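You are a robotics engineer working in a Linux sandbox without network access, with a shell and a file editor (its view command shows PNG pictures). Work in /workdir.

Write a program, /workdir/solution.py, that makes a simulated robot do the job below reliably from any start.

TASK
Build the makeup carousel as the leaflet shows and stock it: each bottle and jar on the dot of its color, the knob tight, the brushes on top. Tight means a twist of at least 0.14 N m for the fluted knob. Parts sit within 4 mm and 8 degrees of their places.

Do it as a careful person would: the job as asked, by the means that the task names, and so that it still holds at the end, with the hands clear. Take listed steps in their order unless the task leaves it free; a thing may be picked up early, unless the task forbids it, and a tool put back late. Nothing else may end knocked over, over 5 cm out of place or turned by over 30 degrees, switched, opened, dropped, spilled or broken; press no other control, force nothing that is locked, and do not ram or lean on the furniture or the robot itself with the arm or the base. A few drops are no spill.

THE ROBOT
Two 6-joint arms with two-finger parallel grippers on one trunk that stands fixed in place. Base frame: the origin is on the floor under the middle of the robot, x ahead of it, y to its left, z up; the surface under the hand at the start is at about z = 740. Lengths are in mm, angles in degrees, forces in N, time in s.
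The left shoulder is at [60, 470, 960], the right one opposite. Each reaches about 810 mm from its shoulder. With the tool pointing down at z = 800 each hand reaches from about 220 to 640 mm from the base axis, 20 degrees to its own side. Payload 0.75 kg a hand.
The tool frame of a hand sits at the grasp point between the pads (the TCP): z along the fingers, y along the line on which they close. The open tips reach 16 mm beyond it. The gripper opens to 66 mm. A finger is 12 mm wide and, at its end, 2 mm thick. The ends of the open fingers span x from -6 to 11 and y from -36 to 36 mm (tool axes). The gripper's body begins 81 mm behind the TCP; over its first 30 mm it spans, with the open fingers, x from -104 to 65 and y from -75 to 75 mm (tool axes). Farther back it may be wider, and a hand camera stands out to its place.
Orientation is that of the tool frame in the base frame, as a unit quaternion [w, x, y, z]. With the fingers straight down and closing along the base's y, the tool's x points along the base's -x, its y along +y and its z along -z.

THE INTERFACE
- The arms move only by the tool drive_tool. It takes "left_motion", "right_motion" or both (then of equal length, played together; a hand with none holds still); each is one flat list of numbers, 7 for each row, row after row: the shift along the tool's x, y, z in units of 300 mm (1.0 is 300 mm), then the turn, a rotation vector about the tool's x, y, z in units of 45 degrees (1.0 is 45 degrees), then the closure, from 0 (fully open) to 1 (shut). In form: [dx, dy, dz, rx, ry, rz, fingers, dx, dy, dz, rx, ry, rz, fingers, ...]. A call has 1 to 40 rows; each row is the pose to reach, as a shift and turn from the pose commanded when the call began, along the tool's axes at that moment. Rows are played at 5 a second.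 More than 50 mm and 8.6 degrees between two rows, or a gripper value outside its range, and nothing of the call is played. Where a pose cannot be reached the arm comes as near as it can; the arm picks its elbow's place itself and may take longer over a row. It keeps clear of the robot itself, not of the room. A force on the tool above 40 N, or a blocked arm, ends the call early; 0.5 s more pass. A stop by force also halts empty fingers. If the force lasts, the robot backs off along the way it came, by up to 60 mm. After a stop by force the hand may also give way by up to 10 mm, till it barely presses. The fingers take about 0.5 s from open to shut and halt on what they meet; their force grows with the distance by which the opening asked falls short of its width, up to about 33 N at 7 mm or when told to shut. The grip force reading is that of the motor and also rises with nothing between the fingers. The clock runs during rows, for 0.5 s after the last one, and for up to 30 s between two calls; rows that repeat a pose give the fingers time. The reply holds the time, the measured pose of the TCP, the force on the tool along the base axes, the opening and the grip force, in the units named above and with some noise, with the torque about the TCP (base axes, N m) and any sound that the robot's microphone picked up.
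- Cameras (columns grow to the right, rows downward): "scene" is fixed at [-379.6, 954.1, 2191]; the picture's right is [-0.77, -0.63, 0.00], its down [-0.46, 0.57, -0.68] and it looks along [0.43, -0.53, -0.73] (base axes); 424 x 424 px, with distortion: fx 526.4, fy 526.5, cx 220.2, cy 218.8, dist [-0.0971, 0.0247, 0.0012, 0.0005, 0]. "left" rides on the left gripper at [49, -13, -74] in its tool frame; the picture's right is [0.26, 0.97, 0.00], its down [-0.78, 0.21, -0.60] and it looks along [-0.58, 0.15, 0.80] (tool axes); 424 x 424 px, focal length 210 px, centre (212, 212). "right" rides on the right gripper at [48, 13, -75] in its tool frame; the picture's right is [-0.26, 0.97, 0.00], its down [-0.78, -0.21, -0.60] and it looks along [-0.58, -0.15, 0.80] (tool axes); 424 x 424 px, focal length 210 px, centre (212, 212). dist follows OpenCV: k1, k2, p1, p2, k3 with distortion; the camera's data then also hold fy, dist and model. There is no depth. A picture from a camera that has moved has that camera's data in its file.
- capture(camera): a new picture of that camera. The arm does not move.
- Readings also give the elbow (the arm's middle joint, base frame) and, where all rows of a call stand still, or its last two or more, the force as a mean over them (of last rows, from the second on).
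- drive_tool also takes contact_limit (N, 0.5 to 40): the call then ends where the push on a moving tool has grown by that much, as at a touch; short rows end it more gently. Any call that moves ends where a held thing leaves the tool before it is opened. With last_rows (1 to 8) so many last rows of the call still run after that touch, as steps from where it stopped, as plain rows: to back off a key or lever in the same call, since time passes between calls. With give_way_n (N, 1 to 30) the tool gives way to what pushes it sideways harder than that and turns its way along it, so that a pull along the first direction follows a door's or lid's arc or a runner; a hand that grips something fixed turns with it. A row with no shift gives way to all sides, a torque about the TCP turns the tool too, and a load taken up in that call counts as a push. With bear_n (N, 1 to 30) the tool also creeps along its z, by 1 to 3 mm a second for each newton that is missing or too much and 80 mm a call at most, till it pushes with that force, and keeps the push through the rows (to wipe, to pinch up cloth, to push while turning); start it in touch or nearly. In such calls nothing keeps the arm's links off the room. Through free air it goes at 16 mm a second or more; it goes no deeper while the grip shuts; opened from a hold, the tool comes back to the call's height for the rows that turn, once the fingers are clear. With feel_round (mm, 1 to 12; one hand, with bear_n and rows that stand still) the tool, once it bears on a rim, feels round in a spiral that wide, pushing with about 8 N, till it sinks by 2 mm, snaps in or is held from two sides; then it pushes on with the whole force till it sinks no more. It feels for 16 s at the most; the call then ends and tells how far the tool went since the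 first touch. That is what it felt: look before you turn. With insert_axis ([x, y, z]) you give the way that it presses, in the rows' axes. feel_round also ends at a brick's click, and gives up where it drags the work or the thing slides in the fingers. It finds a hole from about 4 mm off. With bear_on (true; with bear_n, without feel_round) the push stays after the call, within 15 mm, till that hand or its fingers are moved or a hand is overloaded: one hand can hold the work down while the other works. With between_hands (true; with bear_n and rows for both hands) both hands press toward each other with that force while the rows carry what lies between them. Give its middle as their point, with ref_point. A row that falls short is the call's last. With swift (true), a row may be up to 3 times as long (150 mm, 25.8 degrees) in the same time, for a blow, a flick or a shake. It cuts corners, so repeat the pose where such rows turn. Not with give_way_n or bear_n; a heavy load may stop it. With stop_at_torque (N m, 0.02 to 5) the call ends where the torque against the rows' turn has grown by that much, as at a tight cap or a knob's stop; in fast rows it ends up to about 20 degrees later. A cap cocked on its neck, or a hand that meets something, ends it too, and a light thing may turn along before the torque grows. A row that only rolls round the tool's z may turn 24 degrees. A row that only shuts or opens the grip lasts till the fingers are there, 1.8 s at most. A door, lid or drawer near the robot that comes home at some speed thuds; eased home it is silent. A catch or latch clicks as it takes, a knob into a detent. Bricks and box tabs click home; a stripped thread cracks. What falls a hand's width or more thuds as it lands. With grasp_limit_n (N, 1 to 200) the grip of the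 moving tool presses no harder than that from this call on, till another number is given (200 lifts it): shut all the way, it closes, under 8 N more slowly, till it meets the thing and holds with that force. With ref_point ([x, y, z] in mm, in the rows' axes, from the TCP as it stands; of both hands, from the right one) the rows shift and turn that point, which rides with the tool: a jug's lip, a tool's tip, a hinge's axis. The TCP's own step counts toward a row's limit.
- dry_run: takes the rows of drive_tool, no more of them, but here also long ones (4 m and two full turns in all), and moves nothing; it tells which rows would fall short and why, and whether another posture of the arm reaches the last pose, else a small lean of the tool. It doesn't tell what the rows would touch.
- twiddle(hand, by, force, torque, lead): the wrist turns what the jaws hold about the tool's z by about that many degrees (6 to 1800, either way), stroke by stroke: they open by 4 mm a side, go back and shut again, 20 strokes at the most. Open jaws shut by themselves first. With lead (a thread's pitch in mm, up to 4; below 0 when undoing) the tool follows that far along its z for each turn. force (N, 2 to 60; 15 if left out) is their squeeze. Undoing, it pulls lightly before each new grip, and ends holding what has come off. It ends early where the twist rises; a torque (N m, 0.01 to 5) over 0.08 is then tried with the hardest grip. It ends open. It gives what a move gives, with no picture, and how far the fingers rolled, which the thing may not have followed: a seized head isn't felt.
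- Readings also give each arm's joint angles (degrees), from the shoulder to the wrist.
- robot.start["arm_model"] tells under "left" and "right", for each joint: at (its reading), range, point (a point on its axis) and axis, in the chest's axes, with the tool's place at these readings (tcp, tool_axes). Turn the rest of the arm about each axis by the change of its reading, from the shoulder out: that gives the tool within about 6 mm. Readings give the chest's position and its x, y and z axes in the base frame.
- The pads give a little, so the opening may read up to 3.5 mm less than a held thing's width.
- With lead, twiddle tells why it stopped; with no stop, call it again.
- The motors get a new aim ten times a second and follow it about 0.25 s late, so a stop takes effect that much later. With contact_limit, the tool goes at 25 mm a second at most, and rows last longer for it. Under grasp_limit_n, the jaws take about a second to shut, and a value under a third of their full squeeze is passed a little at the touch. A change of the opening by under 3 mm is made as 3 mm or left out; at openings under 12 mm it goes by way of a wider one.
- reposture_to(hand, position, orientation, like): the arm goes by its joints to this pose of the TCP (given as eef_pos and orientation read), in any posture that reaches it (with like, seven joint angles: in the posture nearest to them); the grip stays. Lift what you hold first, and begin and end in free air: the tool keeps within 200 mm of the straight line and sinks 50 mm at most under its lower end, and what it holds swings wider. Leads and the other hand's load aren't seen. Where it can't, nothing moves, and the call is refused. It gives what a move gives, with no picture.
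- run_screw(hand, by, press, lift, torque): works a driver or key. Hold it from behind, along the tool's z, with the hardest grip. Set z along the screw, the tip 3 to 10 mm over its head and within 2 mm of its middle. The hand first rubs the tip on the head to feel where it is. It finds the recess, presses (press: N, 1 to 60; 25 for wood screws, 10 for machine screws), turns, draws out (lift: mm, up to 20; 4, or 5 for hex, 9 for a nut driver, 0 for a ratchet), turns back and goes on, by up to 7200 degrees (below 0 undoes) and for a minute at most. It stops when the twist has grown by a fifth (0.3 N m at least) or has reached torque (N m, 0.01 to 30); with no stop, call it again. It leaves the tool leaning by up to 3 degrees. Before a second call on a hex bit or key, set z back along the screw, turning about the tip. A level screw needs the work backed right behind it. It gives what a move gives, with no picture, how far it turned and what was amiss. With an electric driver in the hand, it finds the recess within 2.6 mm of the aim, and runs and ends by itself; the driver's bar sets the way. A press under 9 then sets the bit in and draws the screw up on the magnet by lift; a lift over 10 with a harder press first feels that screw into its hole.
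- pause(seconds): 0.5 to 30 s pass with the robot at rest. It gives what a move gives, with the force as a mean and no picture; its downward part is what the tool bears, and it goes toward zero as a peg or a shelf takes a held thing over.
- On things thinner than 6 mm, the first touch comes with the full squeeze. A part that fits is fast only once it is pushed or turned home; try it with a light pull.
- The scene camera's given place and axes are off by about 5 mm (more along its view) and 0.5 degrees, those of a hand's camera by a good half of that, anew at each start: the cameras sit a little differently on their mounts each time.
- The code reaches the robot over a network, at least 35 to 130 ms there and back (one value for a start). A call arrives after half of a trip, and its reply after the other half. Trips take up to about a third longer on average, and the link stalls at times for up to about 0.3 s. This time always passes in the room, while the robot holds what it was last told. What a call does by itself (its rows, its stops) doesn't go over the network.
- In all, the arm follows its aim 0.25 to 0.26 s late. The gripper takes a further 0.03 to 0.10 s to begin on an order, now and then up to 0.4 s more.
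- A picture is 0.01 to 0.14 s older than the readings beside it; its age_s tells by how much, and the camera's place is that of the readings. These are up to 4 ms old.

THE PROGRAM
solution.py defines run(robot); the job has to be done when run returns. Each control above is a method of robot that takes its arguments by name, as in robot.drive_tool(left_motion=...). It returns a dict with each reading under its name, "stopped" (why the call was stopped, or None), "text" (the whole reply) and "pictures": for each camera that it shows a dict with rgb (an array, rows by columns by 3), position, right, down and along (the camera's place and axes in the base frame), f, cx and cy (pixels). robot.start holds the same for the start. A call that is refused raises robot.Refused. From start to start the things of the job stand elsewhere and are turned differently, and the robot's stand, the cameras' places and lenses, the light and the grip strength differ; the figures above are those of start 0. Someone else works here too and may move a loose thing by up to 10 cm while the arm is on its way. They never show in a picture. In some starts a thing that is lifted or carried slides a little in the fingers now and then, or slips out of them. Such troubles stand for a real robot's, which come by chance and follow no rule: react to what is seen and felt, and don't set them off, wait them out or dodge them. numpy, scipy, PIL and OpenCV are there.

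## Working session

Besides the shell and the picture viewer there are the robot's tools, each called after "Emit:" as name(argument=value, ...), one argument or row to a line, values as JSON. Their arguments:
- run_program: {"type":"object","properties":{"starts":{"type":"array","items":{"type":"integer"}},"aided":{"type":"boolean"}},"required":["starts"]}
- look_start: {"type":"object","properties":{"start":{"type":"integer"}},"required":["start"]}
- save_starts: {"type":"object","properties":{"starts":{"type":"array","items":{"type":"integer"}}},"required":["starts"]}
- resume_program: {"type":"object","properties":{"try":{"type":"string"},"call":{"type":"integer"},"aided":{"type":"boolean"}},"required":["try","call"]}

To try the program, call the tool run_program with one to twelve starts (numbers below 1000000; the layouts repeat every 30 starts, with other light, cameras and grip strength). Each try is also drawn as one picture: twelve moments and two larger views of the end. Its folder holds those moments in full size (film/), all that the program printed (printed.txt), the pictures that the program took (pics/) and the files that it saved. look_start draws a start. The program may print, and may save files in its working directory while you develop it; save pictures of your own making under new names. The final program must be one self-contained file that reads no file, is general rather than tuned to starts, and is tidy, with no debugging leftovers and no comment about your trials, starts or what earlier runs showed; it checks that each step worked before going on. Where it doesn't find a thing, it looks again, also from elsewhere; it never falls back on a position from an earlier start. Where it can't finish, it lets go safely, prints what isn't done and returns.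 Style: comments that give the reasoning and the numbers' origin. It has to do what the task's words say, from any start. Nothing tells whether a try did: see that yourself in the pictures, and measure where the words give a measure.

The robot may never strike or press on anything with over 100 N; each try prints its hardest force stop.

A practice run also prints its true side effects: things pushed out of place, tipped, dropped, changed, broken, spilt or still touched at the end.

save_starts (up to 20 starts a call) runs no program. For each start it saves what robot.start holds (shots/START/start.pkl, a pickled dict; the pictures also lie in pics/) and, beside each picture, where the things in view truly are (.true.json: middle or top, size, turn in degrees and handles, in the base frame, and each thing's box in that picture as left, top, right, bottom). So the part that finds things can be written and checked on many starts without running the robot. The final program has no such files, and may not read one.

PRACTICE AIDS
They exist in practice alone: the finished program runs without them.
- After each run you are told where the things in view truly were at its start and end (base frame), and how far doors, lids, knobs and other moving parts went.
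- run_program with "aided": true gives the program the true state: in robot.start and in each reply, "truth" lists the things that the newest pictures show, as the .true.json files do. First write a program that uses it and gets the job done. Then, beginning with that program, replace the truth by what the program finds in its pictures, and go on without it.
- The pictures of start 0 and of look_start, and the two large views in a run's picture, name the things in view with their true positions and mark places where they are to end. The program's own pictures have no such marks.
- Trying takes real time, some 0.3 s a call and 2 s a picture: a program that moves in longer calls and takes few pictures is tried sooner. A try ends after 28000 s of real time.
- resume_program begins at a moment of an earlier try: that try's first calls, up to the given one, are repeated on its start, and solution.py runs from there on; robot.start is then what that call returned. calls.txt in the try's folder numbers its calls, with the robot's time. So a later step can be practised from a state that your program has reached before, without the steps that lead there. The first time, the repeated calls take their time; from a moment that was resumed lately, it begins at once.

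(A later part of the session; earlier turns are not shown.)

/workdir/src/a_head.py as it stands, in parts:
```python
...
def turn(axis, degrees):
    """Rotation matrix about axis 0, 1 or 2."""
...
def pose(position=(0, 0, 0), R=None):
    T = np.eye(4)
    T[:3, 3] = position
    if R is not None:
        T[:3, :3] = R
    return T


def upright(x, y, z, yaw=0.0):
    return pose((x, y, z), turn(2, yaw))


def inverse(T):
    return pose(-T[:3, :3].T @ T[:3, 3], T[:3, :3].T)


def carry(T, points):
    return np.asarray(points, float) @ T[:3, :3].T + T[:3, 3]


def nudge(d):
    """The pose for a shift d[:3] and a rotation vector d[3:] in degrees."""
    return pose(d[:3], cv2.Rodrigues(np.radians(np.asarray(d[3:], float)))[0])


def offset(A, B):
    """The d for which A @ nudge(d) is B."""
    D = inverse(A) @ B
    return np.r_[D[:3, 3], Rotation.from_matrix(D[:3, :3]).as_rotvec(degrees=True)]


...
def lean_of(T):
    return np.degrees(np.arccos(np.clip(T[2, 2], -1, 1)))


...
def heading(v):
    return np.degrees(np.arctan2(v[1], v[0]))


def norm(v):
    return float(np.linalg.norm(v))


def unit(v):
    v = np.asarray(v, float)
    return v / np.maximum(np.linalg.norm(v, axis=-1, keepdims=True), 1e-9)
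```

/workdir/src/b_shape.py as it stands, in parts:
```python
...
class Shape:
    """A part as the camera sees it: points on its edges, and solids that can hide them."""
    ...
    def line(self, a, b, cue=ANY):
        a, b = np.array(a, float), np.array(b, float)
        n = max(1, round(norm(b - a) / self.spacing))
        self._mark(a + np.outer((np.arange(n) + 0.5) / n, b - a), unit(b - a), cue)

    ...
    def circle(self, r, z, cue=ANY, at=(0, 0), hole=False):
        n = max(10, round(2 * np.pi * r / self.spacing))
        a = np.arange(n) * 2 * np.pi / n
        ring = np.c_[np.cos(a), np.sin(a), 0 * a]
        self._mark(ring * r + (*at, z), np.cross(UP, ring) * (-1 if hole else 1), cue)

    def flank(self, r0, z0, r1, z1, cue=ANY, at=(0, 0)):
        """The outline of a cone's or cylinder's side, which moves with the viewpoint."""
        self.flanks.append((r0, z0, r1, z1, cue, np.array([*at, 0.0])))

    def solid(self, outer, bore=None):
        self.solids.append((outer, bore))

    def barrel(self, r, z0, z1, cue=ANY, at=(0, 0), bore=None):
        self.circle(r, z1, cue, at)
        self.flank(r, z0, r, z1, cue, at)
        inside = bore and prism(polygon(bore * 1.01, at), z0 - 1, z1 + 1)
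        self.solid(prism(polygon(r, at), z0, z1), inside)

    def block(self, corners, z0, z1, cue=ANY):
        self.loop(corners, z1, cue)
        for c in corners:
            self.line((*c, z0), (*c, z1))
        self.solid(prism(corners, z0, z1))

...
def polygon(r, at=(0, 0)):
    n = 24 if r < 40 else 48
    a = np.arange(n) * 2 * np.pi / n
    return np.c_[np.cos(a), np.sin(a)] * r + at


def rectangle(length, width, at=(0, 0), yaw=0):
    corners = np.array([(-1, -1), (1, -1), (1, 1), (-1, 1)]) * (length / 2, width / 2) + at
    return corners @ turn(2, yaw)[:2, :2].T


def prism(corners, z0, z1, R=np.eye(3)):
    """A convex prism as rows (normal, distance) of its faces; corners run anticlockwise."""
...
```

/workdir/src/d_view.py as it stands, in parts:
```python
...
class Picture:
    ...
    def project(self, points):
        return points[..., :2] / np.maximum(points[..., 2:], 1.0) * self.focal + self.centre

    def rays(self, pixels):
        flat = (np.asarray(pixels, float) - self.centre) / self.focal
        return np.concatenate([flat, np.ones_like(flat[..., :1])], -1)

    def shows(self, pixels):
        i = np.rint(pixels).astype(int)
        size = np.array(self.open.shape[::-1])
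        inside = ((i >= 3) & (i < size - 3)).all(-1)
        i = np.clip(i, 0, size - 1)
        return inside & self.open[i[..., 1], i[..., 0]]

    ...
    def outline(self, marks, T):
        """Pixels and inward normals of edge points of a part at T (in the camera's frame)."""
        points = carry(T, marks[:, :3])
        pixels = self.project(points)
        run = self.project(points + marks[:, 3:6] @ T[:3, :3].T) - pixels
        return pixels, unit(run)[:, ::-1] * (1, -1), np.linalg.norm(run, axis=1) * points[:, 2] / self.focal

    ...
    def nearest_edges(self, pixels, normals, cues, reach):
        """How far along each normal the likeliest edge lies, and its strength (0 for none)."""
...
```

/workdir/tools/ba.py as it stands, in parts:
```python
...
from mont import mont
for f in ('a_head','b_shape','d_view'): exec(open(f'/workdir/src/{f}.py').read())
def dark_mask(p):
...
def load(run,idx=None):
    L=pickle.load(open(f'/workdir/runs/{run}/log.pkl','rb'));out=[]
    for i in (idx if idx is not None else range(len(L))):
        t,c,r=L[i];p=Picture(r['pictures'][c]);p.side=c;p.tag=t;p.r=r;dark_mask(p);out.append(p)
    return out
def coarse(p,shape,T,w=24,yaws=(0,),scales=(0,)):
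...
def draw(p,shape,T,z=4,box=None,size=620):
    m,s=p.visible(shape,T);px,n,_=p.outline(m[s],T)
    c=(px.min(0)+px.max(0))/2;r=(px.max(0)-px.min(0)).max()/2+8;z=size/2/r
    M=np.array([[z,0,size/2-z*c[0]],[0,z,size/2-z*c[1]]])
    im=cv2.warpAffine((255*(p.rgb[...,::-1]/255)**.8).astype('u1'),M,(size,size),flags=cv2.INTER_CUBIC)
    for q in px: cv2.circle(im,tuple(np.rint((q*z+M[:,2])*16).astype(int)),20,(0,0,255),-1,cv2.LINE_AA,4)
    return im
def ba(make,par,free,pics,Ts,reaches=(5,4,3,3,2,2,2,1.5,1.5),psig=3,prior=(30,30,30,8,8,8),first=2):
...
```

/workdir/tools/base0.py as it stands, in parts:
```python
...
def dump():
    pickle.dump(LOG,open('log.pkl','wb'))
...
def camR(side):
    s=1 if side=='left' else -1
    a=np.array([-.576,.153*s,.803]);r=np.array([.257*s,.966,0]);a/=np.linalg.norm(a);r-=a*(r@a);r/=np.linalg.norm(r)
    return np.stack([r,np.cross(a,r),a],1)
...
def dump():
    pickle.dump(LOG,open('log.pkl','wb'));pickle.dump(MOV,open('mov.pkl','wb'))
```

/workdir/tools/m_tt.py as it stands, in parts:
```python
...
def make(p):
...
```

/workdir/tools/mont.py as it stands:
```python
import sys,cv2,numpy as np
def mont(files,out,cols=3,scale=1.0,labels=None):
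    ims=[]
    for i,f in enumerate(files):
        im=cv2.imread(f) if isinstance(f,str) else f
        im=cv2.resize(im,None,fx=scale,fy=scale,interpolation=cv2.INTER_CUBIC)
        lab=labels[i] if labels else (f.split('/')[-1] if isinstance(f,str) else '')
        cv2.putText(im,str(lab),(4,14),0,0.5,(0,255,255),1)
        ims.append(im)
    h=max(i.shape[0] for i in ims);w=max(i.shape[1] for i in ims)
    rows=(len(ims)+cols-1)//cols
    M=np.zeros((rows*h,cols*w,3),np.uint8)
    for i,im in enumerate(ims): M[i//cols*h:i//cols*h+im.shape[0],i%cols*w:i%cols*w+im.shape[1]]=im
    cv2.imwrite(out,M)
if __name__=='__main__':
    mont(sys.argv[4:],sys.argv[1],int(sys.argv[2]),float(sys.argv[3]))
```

View /workdir/v/a.png

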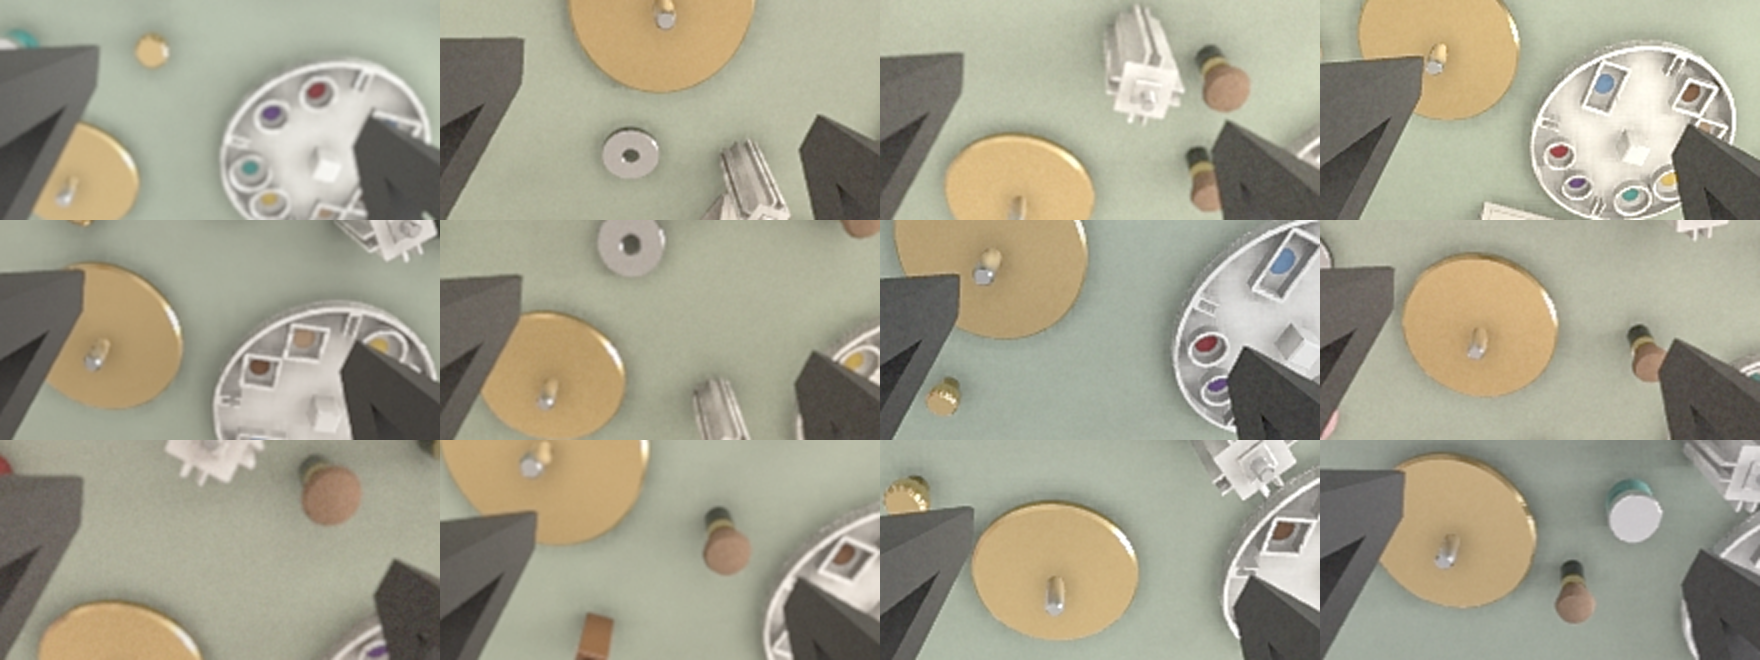

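View /workdir/v/b.png

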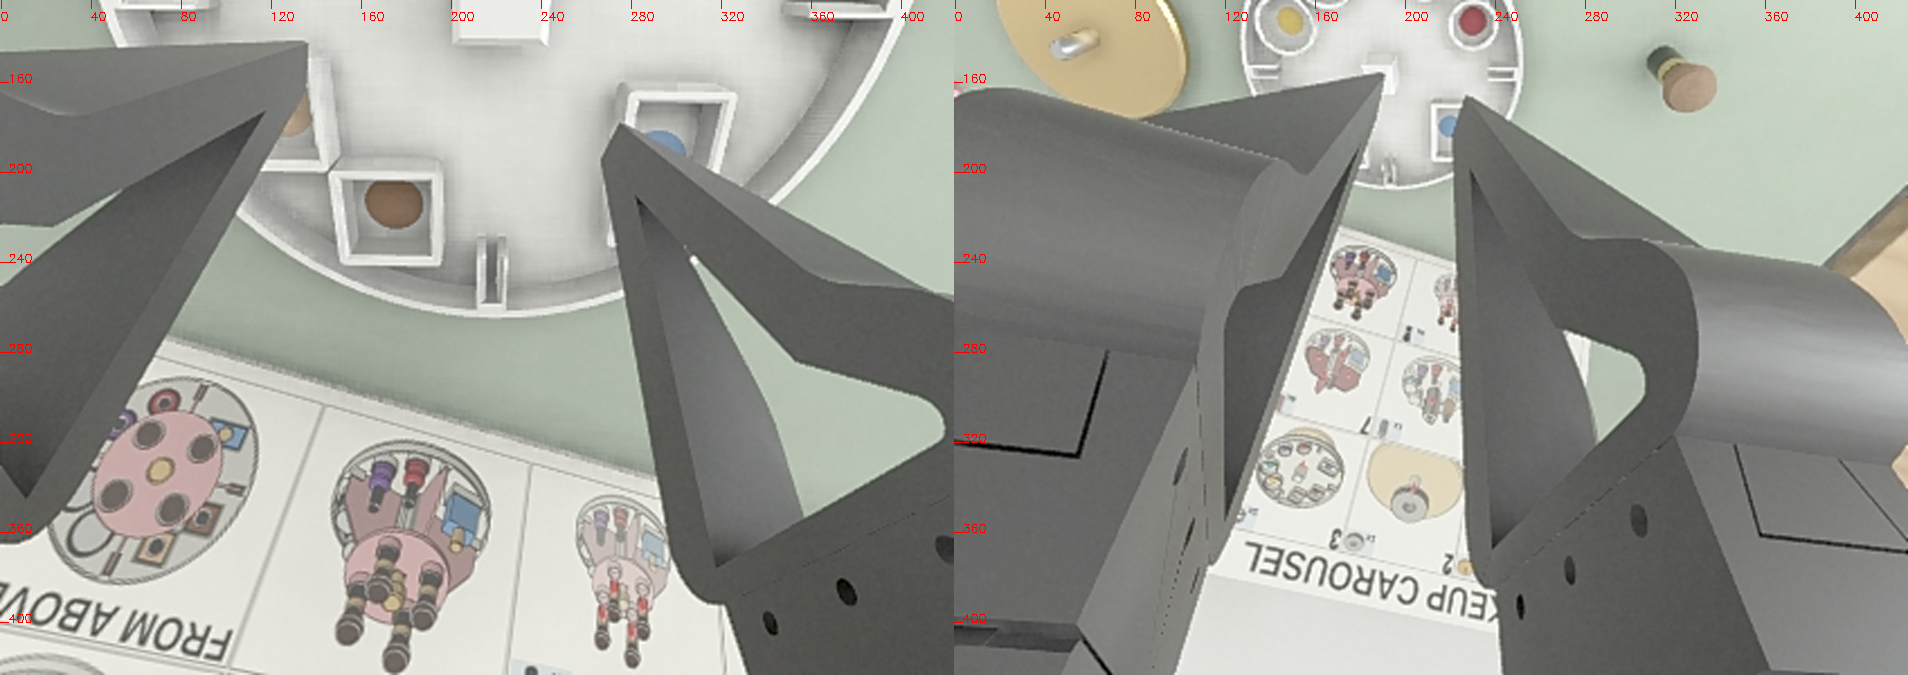

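```bash
cd /workdir; cat > src/e_kin.py <<'E'

# ---------------------------------------------------------------------------- kinematics

# Link sizes as robot.start["arm_model"] gives them. Joints are counted as on the right arm;
# the left one's waist and rolls run the other way.
SHOULDER = {"left": np.array([60.0, 470.0, 960.0]), "right": np.array([60.0, -470.0, 960.0])}
MIRROR = {"left": -1, "right": 1}
UPPER_ARM, FOREARM, HAND = np.array([59.55, 0.0, 300.0]), 300.0, 199.8
CRANK = np.degrees(np.arctan2(UPPER_ARM[0], UPPER_ARM[2]))
POINTING_DOWN = np.diag([-1.0, 1.0, -1.0])


def chain(side, q):
    """The tool's pose for six joint angles, and a point and the axis of each joint."""
    waist = turn(2, q[0])
    upper = waist @ turn(1, q[1])
    fore = upper @ turn(1, q[2])
    rolled = fore @ turn(2, q[3])
    R = rolled @ turn(1, q[4]) @ turn(2, q[5])
    shoulder = SHOULDER[side]
    elbow = shoulder + upper @ UPPER_ARM
    wrist = elbow + fore[:, 2] * FOREARM
    return (pose(wrist + R[:, 2] * HAND, R), np.array([shoulder, shoulder, elbow, wrist, wrist, wrist]),
            np.array([UP, waist[:, 1], waist[:, 1], fore[:, 2], rolled[:, 1], R[:, 2]]))


def jacobian(side, q):
    """Shift and turn of the tool, in its own axes, for a degree of each joint."""
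    T, points, axes = chain(side, q)
    R = T[:3, :3]
    return np.hstack([np.radians(np.cross(axes, T[:3, 3] - points)) @ R, axes @ R]).T


def solve_joints(side, T):
    """Joint angles (elbow up, wrist bent forward) for a tool pose, or None beyond the reach."""
    wrist = T[:3, 3] - T[:3, 2] * HAND - SHOULDER[side]
    upper = norm(UPPER_ARM)
    cosine = (wrist @ wrist - upper ** 2 - FOREARM ** 2) / (2 * upper * FOREARM)
    if abs(cosine) > 1:
        return None
    bend = np.arccos(cosine)
    rise = np.arctan2(norm(wrist[:2]), wrist[2]) - np.arctan2(FOREARM * np.sin(bend), upper + FOREARM * cosine)
    q = [heading(wrist), np.degrees(rise) - CRANK, np.degrees(bend) + CRANK]
    M = (turn(2, q[0]) @ turn(1, q[1] + q[2])).T @ T[:3, :3]
    return np.array(q + [heading(M[:2, 2]), lean_of(M), heading((-M[2, 0], M[2, 1]))])


def read_joints(side, reply):
    """Joint angles from a reply: those given to 0.1 degrees, sharpened by the tool's pose."""
    s = MIRROR[side]
    q = np.array(reply[side + "_joint angles"])[[0, 1, 3, 4, 5, 6]] * (s, 1, 1, s, 1, s)
    w, x, y, z = reply[side + "_orientation"]
    T = pose(reply[side + "_eef_pos"], Rotation.from_quat([x, y, z, w]).as_matrix())
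    weight = 1 / np.array([0.1, 0.1, 0.1, 0.06, 0.06, 0.06])
    A = np.vstack([jacobian(side, q) * weight[:, None], np.eye(6) / 0.04])
    b = np.r_[offset(chain(side, q)[0], T) * weight, np.zeros(6)]
    return q + np.linalg.lstsq(A, b, rcond=None)[0]


def gravity_load(side, q, mass=0.0):
    """Rough torque (N m) of the links' weight, and of a held mass (kg), on each joint."""
    T, points, axes = chain(side, q)
    weights = [(1, 0.8, 0.35 * points[1] + 0.65 * points[2]), (2, 0.75, (points[2] + points[3]) / 2),
               (5, 0.8, carry(T, (-10, 0, -110))), (5, mass, T[:3, 3])]
    torque = np.zeros(6)
    for last, kilos, centre in weights:
        arm = centre - points[:last + 1]
        torque[:last + 1] += kilos * 9.81e-3 * (arm[:, 0] * axes[:last + 1, 1] - arm[:, 1] * axes[:last + 1, 0])
    return torque


def camera_mount(side):
    """A hand camera's nominal pose in the tool's frame."""
    s = MIRROR[side]
    along, right = unit((-0.5765, -0.1526 * s, 0.8027)), unit((-0.2555 * s, 0.9668, 0))
    right = unit(right - along * (right @ along))
    return pose((48.22, 12.78 * s, -74.5), np.stack([right, np.cross(along, right), along], 1))

E
cd tools; sed -i "s/for f in ('a_head','b_shape','d_view')/for f in ('a_head','b_shape','d_view','e_kin')/" ba.py
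cat > m_err2.py <<'E'
from ba import *
from scipy.optimize import least_squares
np.set_printoptions(linewidth=200,suppress=True)
for run in ('008_start18','008_start16'):
    D=[d for d in pickle.load(open(f'cal_{run}.pkl','rb')) if d['q']>.9];CAM=camera_mount('left')
    for d in D: d['t']=read_joints('left',d['r']);d['g']=gravity_load('left',d['t'])
    def res(x,use):
        o=[]
        for d in D:
            t=d['t']+x[:6]+x[6:12]*d['g']*use
            C=pose(x[18:21])@chain('left',t)[0]@nudge(x[24:30])@CAM
            c=np.array([450,412,740]);Ct=pose(c)@nudge(np.r_[0,0,0,x[21:24]])@pose(-c)@d['C']
            o.append(np.r_[Ct[:3,3]-C[:3,3],Rotation.from_matrix(Ct[:3,:3]@C[:3,:3].T).as_rotvec(degrees=True)*4])
        return np.r_[np.ravel(o),x[:18]/5,x[18:21]/.5,x[21:23]/.02,x[23]/.3,x[24:27]/3,x[27:30]/.3]
    for use in(0,1):
        r=least_squares(res,np.zeros(30),args=(use,),max_nfev=6);e=r.fun[:6*len(D)].reshape(-1,6)/[1,1,1,4,4,4];x=r.x
        print(use,'rms',e.std(0).round(2),'\n  off',x[:6].round(2),'grav',x[6:12].round(2),'\n  obj',x[18:24].round(2),'cam',x[24:30].round(2))
pickle.dump(x,open('cal16left.pkl','wb'))
M=nudge(x[24:30])@CAM
# fingers
def fmake(p,g):
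    s=Shape(spacing=1.47)
    for w in(1,-1):
        def pt(x,y,z): return (x,w*(g/2+y),z)
        L=38;z=p['z'];a=(p['xn'],p['yi'],z);b=(p['xf'],p['yi'],z);c=(p['xn'],p['yo'],z)
        s.line(pt(*a),pt(*b));s.line(pt(*b),pt(p['xf']-p['af']*L*1.5,p['yi']+p['ki']*L*1.5,z-L*1.5));s.line(pt(*c),pt(p['xn']+p['an']*L*.7,p['yo']+p['ko']*L*.7,z-L*.7))
    return s
ps=load('007_start16',(25,27,29))+load('005_start16',(6,7,10));gaps=[49.5,33,16.5,66,66,66]
for p in ps:p.open[:]=True
from scipy.optimize import least_squares
par=dict(z=16,xn=6,xf=-6,yi=0,yo=2,af=.2,ki=.05,an=.42,ko=.33)
T=inverse(M)
def tri(obs):
    A=0;b=0
    for (u,v),w,g in obs:
        r=unit(M[:3,:3]@ps[0].rays((u,v)));o=M[:3,3]*[1,w,1]-[0,g/2,0];r=r*[1,w,1];P=np.eye(3)-np.outer(r,r);A=A+P;b=b+P@o
    return np.linalg.solve(A,b).round(1)
print('near tip',tri([((136,141.5),-1,66),((275,178),1,66),((190.5,155.5),-1,16.5),((227,165.5),1,16.5)]))
print('far tip',tri([((135.5,161),-1,66),((266.5,194.5),1,66),((221.5,184),1,16.5)]))
print('far base',tri([((24,353),-1,66),((298,375),1,66),((119,366),-1,16.5),((231,376),1,16.5)]))
print('window base far',tri([((11.5,344),-1,66),((318,375),1,66),((120,355),-1,16.5),((238,368),1,16.5)]))
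print('window tip',tri([((118,172),-1,66),((282,211),1,66),((180,187),-1,16.5),((229,198),1,16.5)]))
print('near knee inner',tri([((32,175),-1,66),((362,246),1,66),((156,201),-1,16.5),((275,229),1,16.5)]))
print('near knee outer',tri([((82,176),-1,16.5),((331,233),1,16.5)]))
print('bulge outer',tri([((14,162),-1,16.5),((385,242),1,16.5)]))
print('bulge inner',tri([((140,194),-1,16.5),((300,230),1,16.5)]))
print('base inner',tri([((107,283),-1,16.5),((321,317),1,16.5)]))
keys=list(par)
for reach in(6,5,4,3,2,2,1.5):
    obs=[]
    for p,g in zip(ps,gaps):
        m=fmake(par,g).marks;px,n,_=p.outline(m,T);s=p.shows(px);d,w=p.nearest_edges(px,n,m[:,6:],reach);obs.append((px+n*d[:,None],n,np.sqrt(np.minimum(w/15,1)*s/(1+(d/reach*4)**2))))
    x0=np.array([par[k] for k in keys],float)
    def f(x):
        o=[]
        for p,g,(q,n,w) in zip(ps,gaps,obs):
            m=fmake(dict(zip(keys,x)),g).marks
            o.append(((p.project(carry(T,m[:,:3]))-q)*n).sum(1)*w if len(m)==len(q) else w*9)
        return np.r_[np.concatenate(o),(x-x0)*.5]
    r=least_squares(f,x0);par=dict(zip(keys,r.x))
print({k:round(v,3) for k,v in par.items()},r.fun.std())
mont([draw(ps[i],fmake(par,gaps[i]),T,size=800) for i in(2,3)],'/workdir/v/a.png',2)
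E
python3 m_err2.py
```

```text
0 rms [0.25 0.41 0.41 0.07 0.08 0.07] 
  off [-1.08 -0.09  0.17  2.29 -0.52 -1.16] grav [-0.  0. -0.  0.  0.  0.] 
  obj [-0.52 -0.12  0.52 -0.02  0.   -0.48] cam [ 2.56  5.36 -3.69 -0.01 -0.19 -0.  ]
1 rms [0.23 0.38 0.31 0.07 0.07 0.06] 
  off [-1.1  -0.38  1.66  2.31 -0.5  -1.16] grav [-0.    0.03 -0.44 -0.3  -0.16  1.96] 
  obj [-0.27 -0.17  0.25 -0.01  0.   -0.51] cam [ 2.81  5.38 -3.54 -0.01 -0.12 -0.  ]
0 rms [0.29 0.34 0.3  0.1  0.07 0.04] 
  off [ 1.41 -0.09 -0.15 -3.49  0.4   0.25] grav [-0. -0. -0.  0.  0.  0.] 
  obj [ 0.41  0.04  0.35  0.01 -0.01  0.24] cam [-1.34  3.33 -2.49  0.08 -0.27  0.  ]
1 rms [0.28 0.34 0.29 0.09 0.06 0.04] 
  off [ 1.4  -0.01  0.24 -3.49  0.39  0.24] grav [ 0.   -0.01 -0.12  0.11 -0.17  1.93] 
  obj [ 0.44  0.04  0.32  0.01 -0.01  0.25] cam [-1.35  3.32 -2.61  0.08 -0.27  0.  ]
near tip [ 7.6  1.  17.7]
far tip [-2.6  0.9 17.8]
far base [-29.9   8.9 -54.2]
window base far [-18.7   8.  -55.9]
window tip [ 1.1  2.5 -0.9]
near knee inner [ 18.3   6.5 -37.9]
near knee outer [ 18.   23.9 -34.1]
bulge outer [ 22.7  32.2 -40.6]
bulge inner [ 22.4   9.1 -42.2]
base inner [ 18.2   8.8 -59.3]
{'z': np.float64(17.016), 'xn': np.float64(6.16), 'xf': np.float64(-4.865), 'yi': np.float64(0.679), 'yo': np.float64(2.16), 'af': np.float64(0.224), 'ki': np.float64(0.046), 'an': np.float64(0.351), 'ko': np.float64(0.537)} 0.2499513470985457
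```

View /workdir/v/a.png

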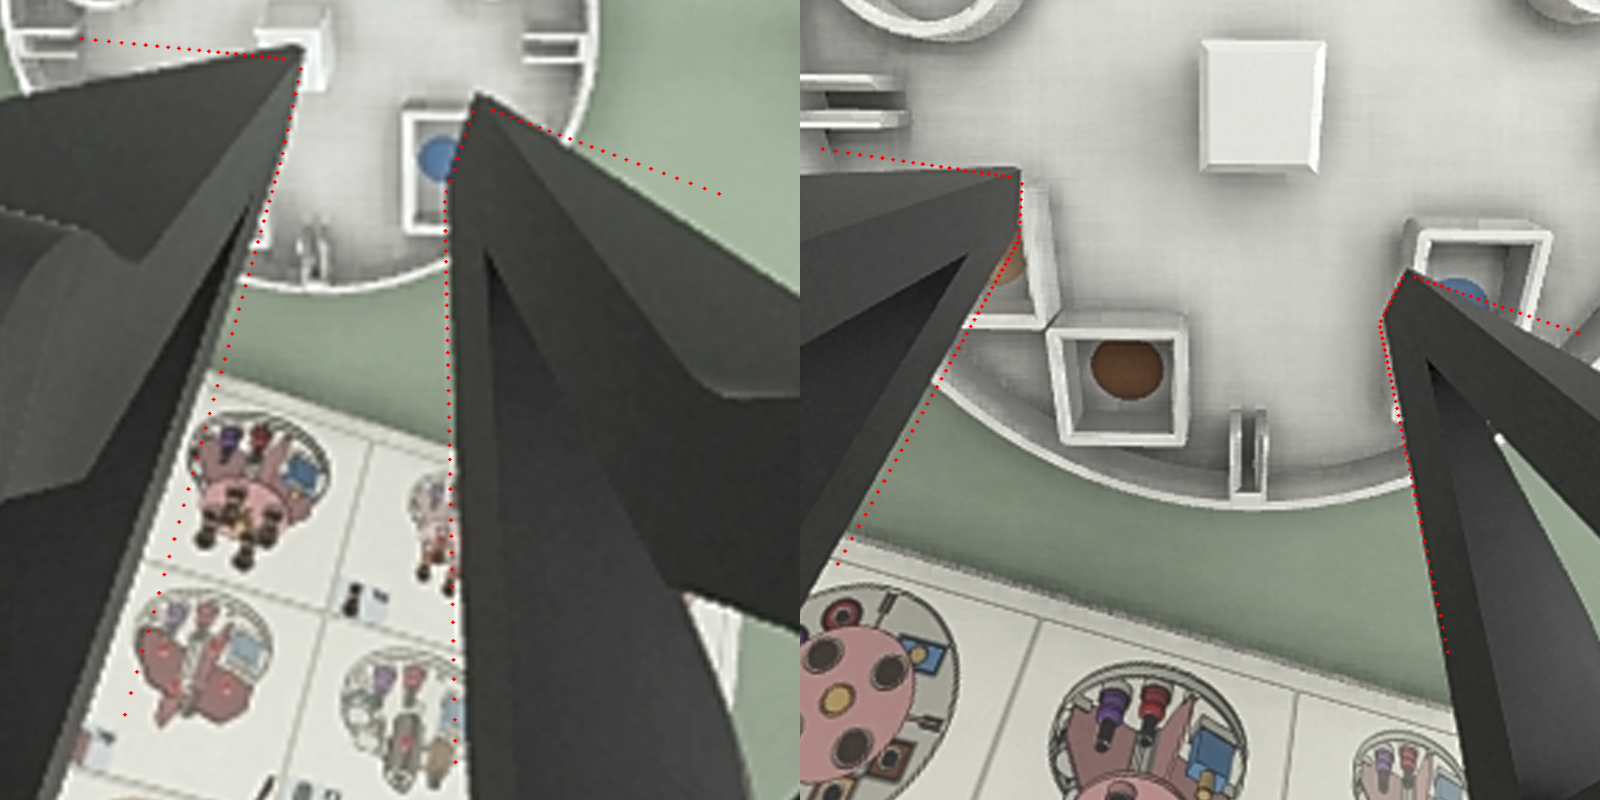

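```bash
cd /workdir/tools; sed -i "s/par=dict(z=16,xn=6,xf=-6,yi=0,yo=2,af=.2,ki=.05,an=.42,ko=.33)/par=dict(z=17.7,xn=7.6,xf=-2.6,yi=1,yo=2,af=.379,ki=.111,an=.2,ko=.42)/; s/for run in ('008_start18','008_start16'):/for run in ('008_start16',):/" m_err2.py; python3 m_err2.py | tail -1
cat > m_parts.py <<'E'
from ba import *
np.set_printoptions(linewidth=200,suppress=True)
x=pickle.load(open('cal16left.pkl','rb'))
def camL(p):
    T=p.read_pose@inverse(camera_mount('left'));T[:3,3]-=(.33,.63,-.48);q=solve_joints('left',T)
    return chain('left',q+x[:6]+x[6:12]*gravity_load('left',q))[0]@nudge(x[24:30])@camera_mount('left')
P5=load('005_start16');P7=load('007_start16');out=[]
def job(make,par,fixed,pics,W,show,left=True,yaws=(0,),**kw):
    if left: Ts=[coarse(p,make(par),inverse(camL(p))@W,3,yaws) for p in pics];kw['prior']=(.6,.6,.3,.1,.1,1)
    else: Ts=[coarse(p,make(par),inverse(camR(p))@W,4,yaws) for p in pics];kw['prior']=(1.5,1.5,.5,.2,.2,2)
    par,Ts=ba(make,par,[k for k in par if k not in fixed],pics,Ts,(5,4,4,4,3,3,3,2,2,2,2,1.5,1.5,1.5),**kw)
    for i in show: out.append(draw(pics[i],make(par),Ts[i],size=470))
    return par,Ts
def foot(p):
    s=Shape();s.circle(p['r1'],p['h']);s.circle(75,p['h0']);s.solid(prism(polygon(p['r1']),0,p['h']));s.flank(p['rs'],p['h'],p['rs'],49);s.circle(p['rt'],52);s.solid(prism(polygon(p['rs']),0,49));return s
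def col(p):
    s=Shape(spacing=1.93);s.block(rectangle(p['w'],p['w']),0,p['h']);s.block(rectangle(p['b'],p['b']),p['h'],p['bh']);s.barrel(p['rs'],p['bh'],122)
    for a in range(0,360,90):
        for sg in(1,-1):
            s.block(rectangle(23-p['w']/2,p['go']-p['gi'],((23+p['w']/2)/2,sg*(p['go']+p['gi'])/2),a),0,p['gh'])
    return s
def brush(p):
    s=Shape(spacing=1.93);s.circle(p['r0'],0);s.flank(p['r0'],0,p['r0'],p['h0']);s.circle(p['r1'],p['h0']);s.flank(p['r1'],p['h0'],p['r1'],p['h1']);s.circle(p['r1'],p['h1']);s.solid(prism(polygon(p['r0']),0,p['h1']))
    s.flank(p['r1'],p['h1'],p['r2'],p['h2']);s.circle(p['r2'],p['h2']);s.solid(prism(polygon(p['r2']),p['h2']-1,p['h2']+1));s.solid(prism(polygon(14),p['h1']+10,68));return s
if __name__=='__main__':
    job(foot,dict(r1=73,h=12,h0=9,rs=7,rt=5),(),[P5[i] for i in(2,12,15,16)]+[P7[4]],upright(495,176,740),(2,3))
    job(col,dict(w=30,h=100,b=16,bh=106,rs=4,gi=2.8,go=4.8,gh=96),(),P5[11:15]+P7[3:5],upright(353,202,740,179),(0,2,3,5))
    job(brush,dict(r0=11,h0=28,r1=11.5,h1=38,r2=17.5,h2=62),(),P7[0:3],upright(268,302,740),(1,2))
    mont(out,'/workdir/v/b.png',4)
E
python3 m_parts.py
```

```text
{'z': np.float64(17.094), 'xn': np.float64(7.125), 'xf': np.float64(-2.77), 'yi': np.float64(0.592), 'yo': np.float64(3.592), 'af': np.float64(0.367), 'ki': np.float64(0.102), 'an': np.float64(0.19), 'ko': np.float64(0.466)} 0.20289057938075167
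inl [0.9  0.91 0.77 0.77 0.89]
r1=72.29(0.04), h=13.32(0.14), h0=8.58(0.16), rs=7.91(0.07), rt=5.37(0.09)
inl [0.88 0.78 0.87 0.91 0.87 0.86]
w=31.93(0.03), h=103.09(0.11), b=16.07(0.05), bh=106.38(0.13), rs=3.97(0.03), gi=2.31(0.02), go=5.47(0.02), gh=98.06(0.14)
inl [1.   0.89 0.86]
r0=11.32(0.07), h0=29.97(0.29), r1=11.85(0.08), h1=40.11(0.28), r2=17.41(0.04), h2=60.54(0.25)
```

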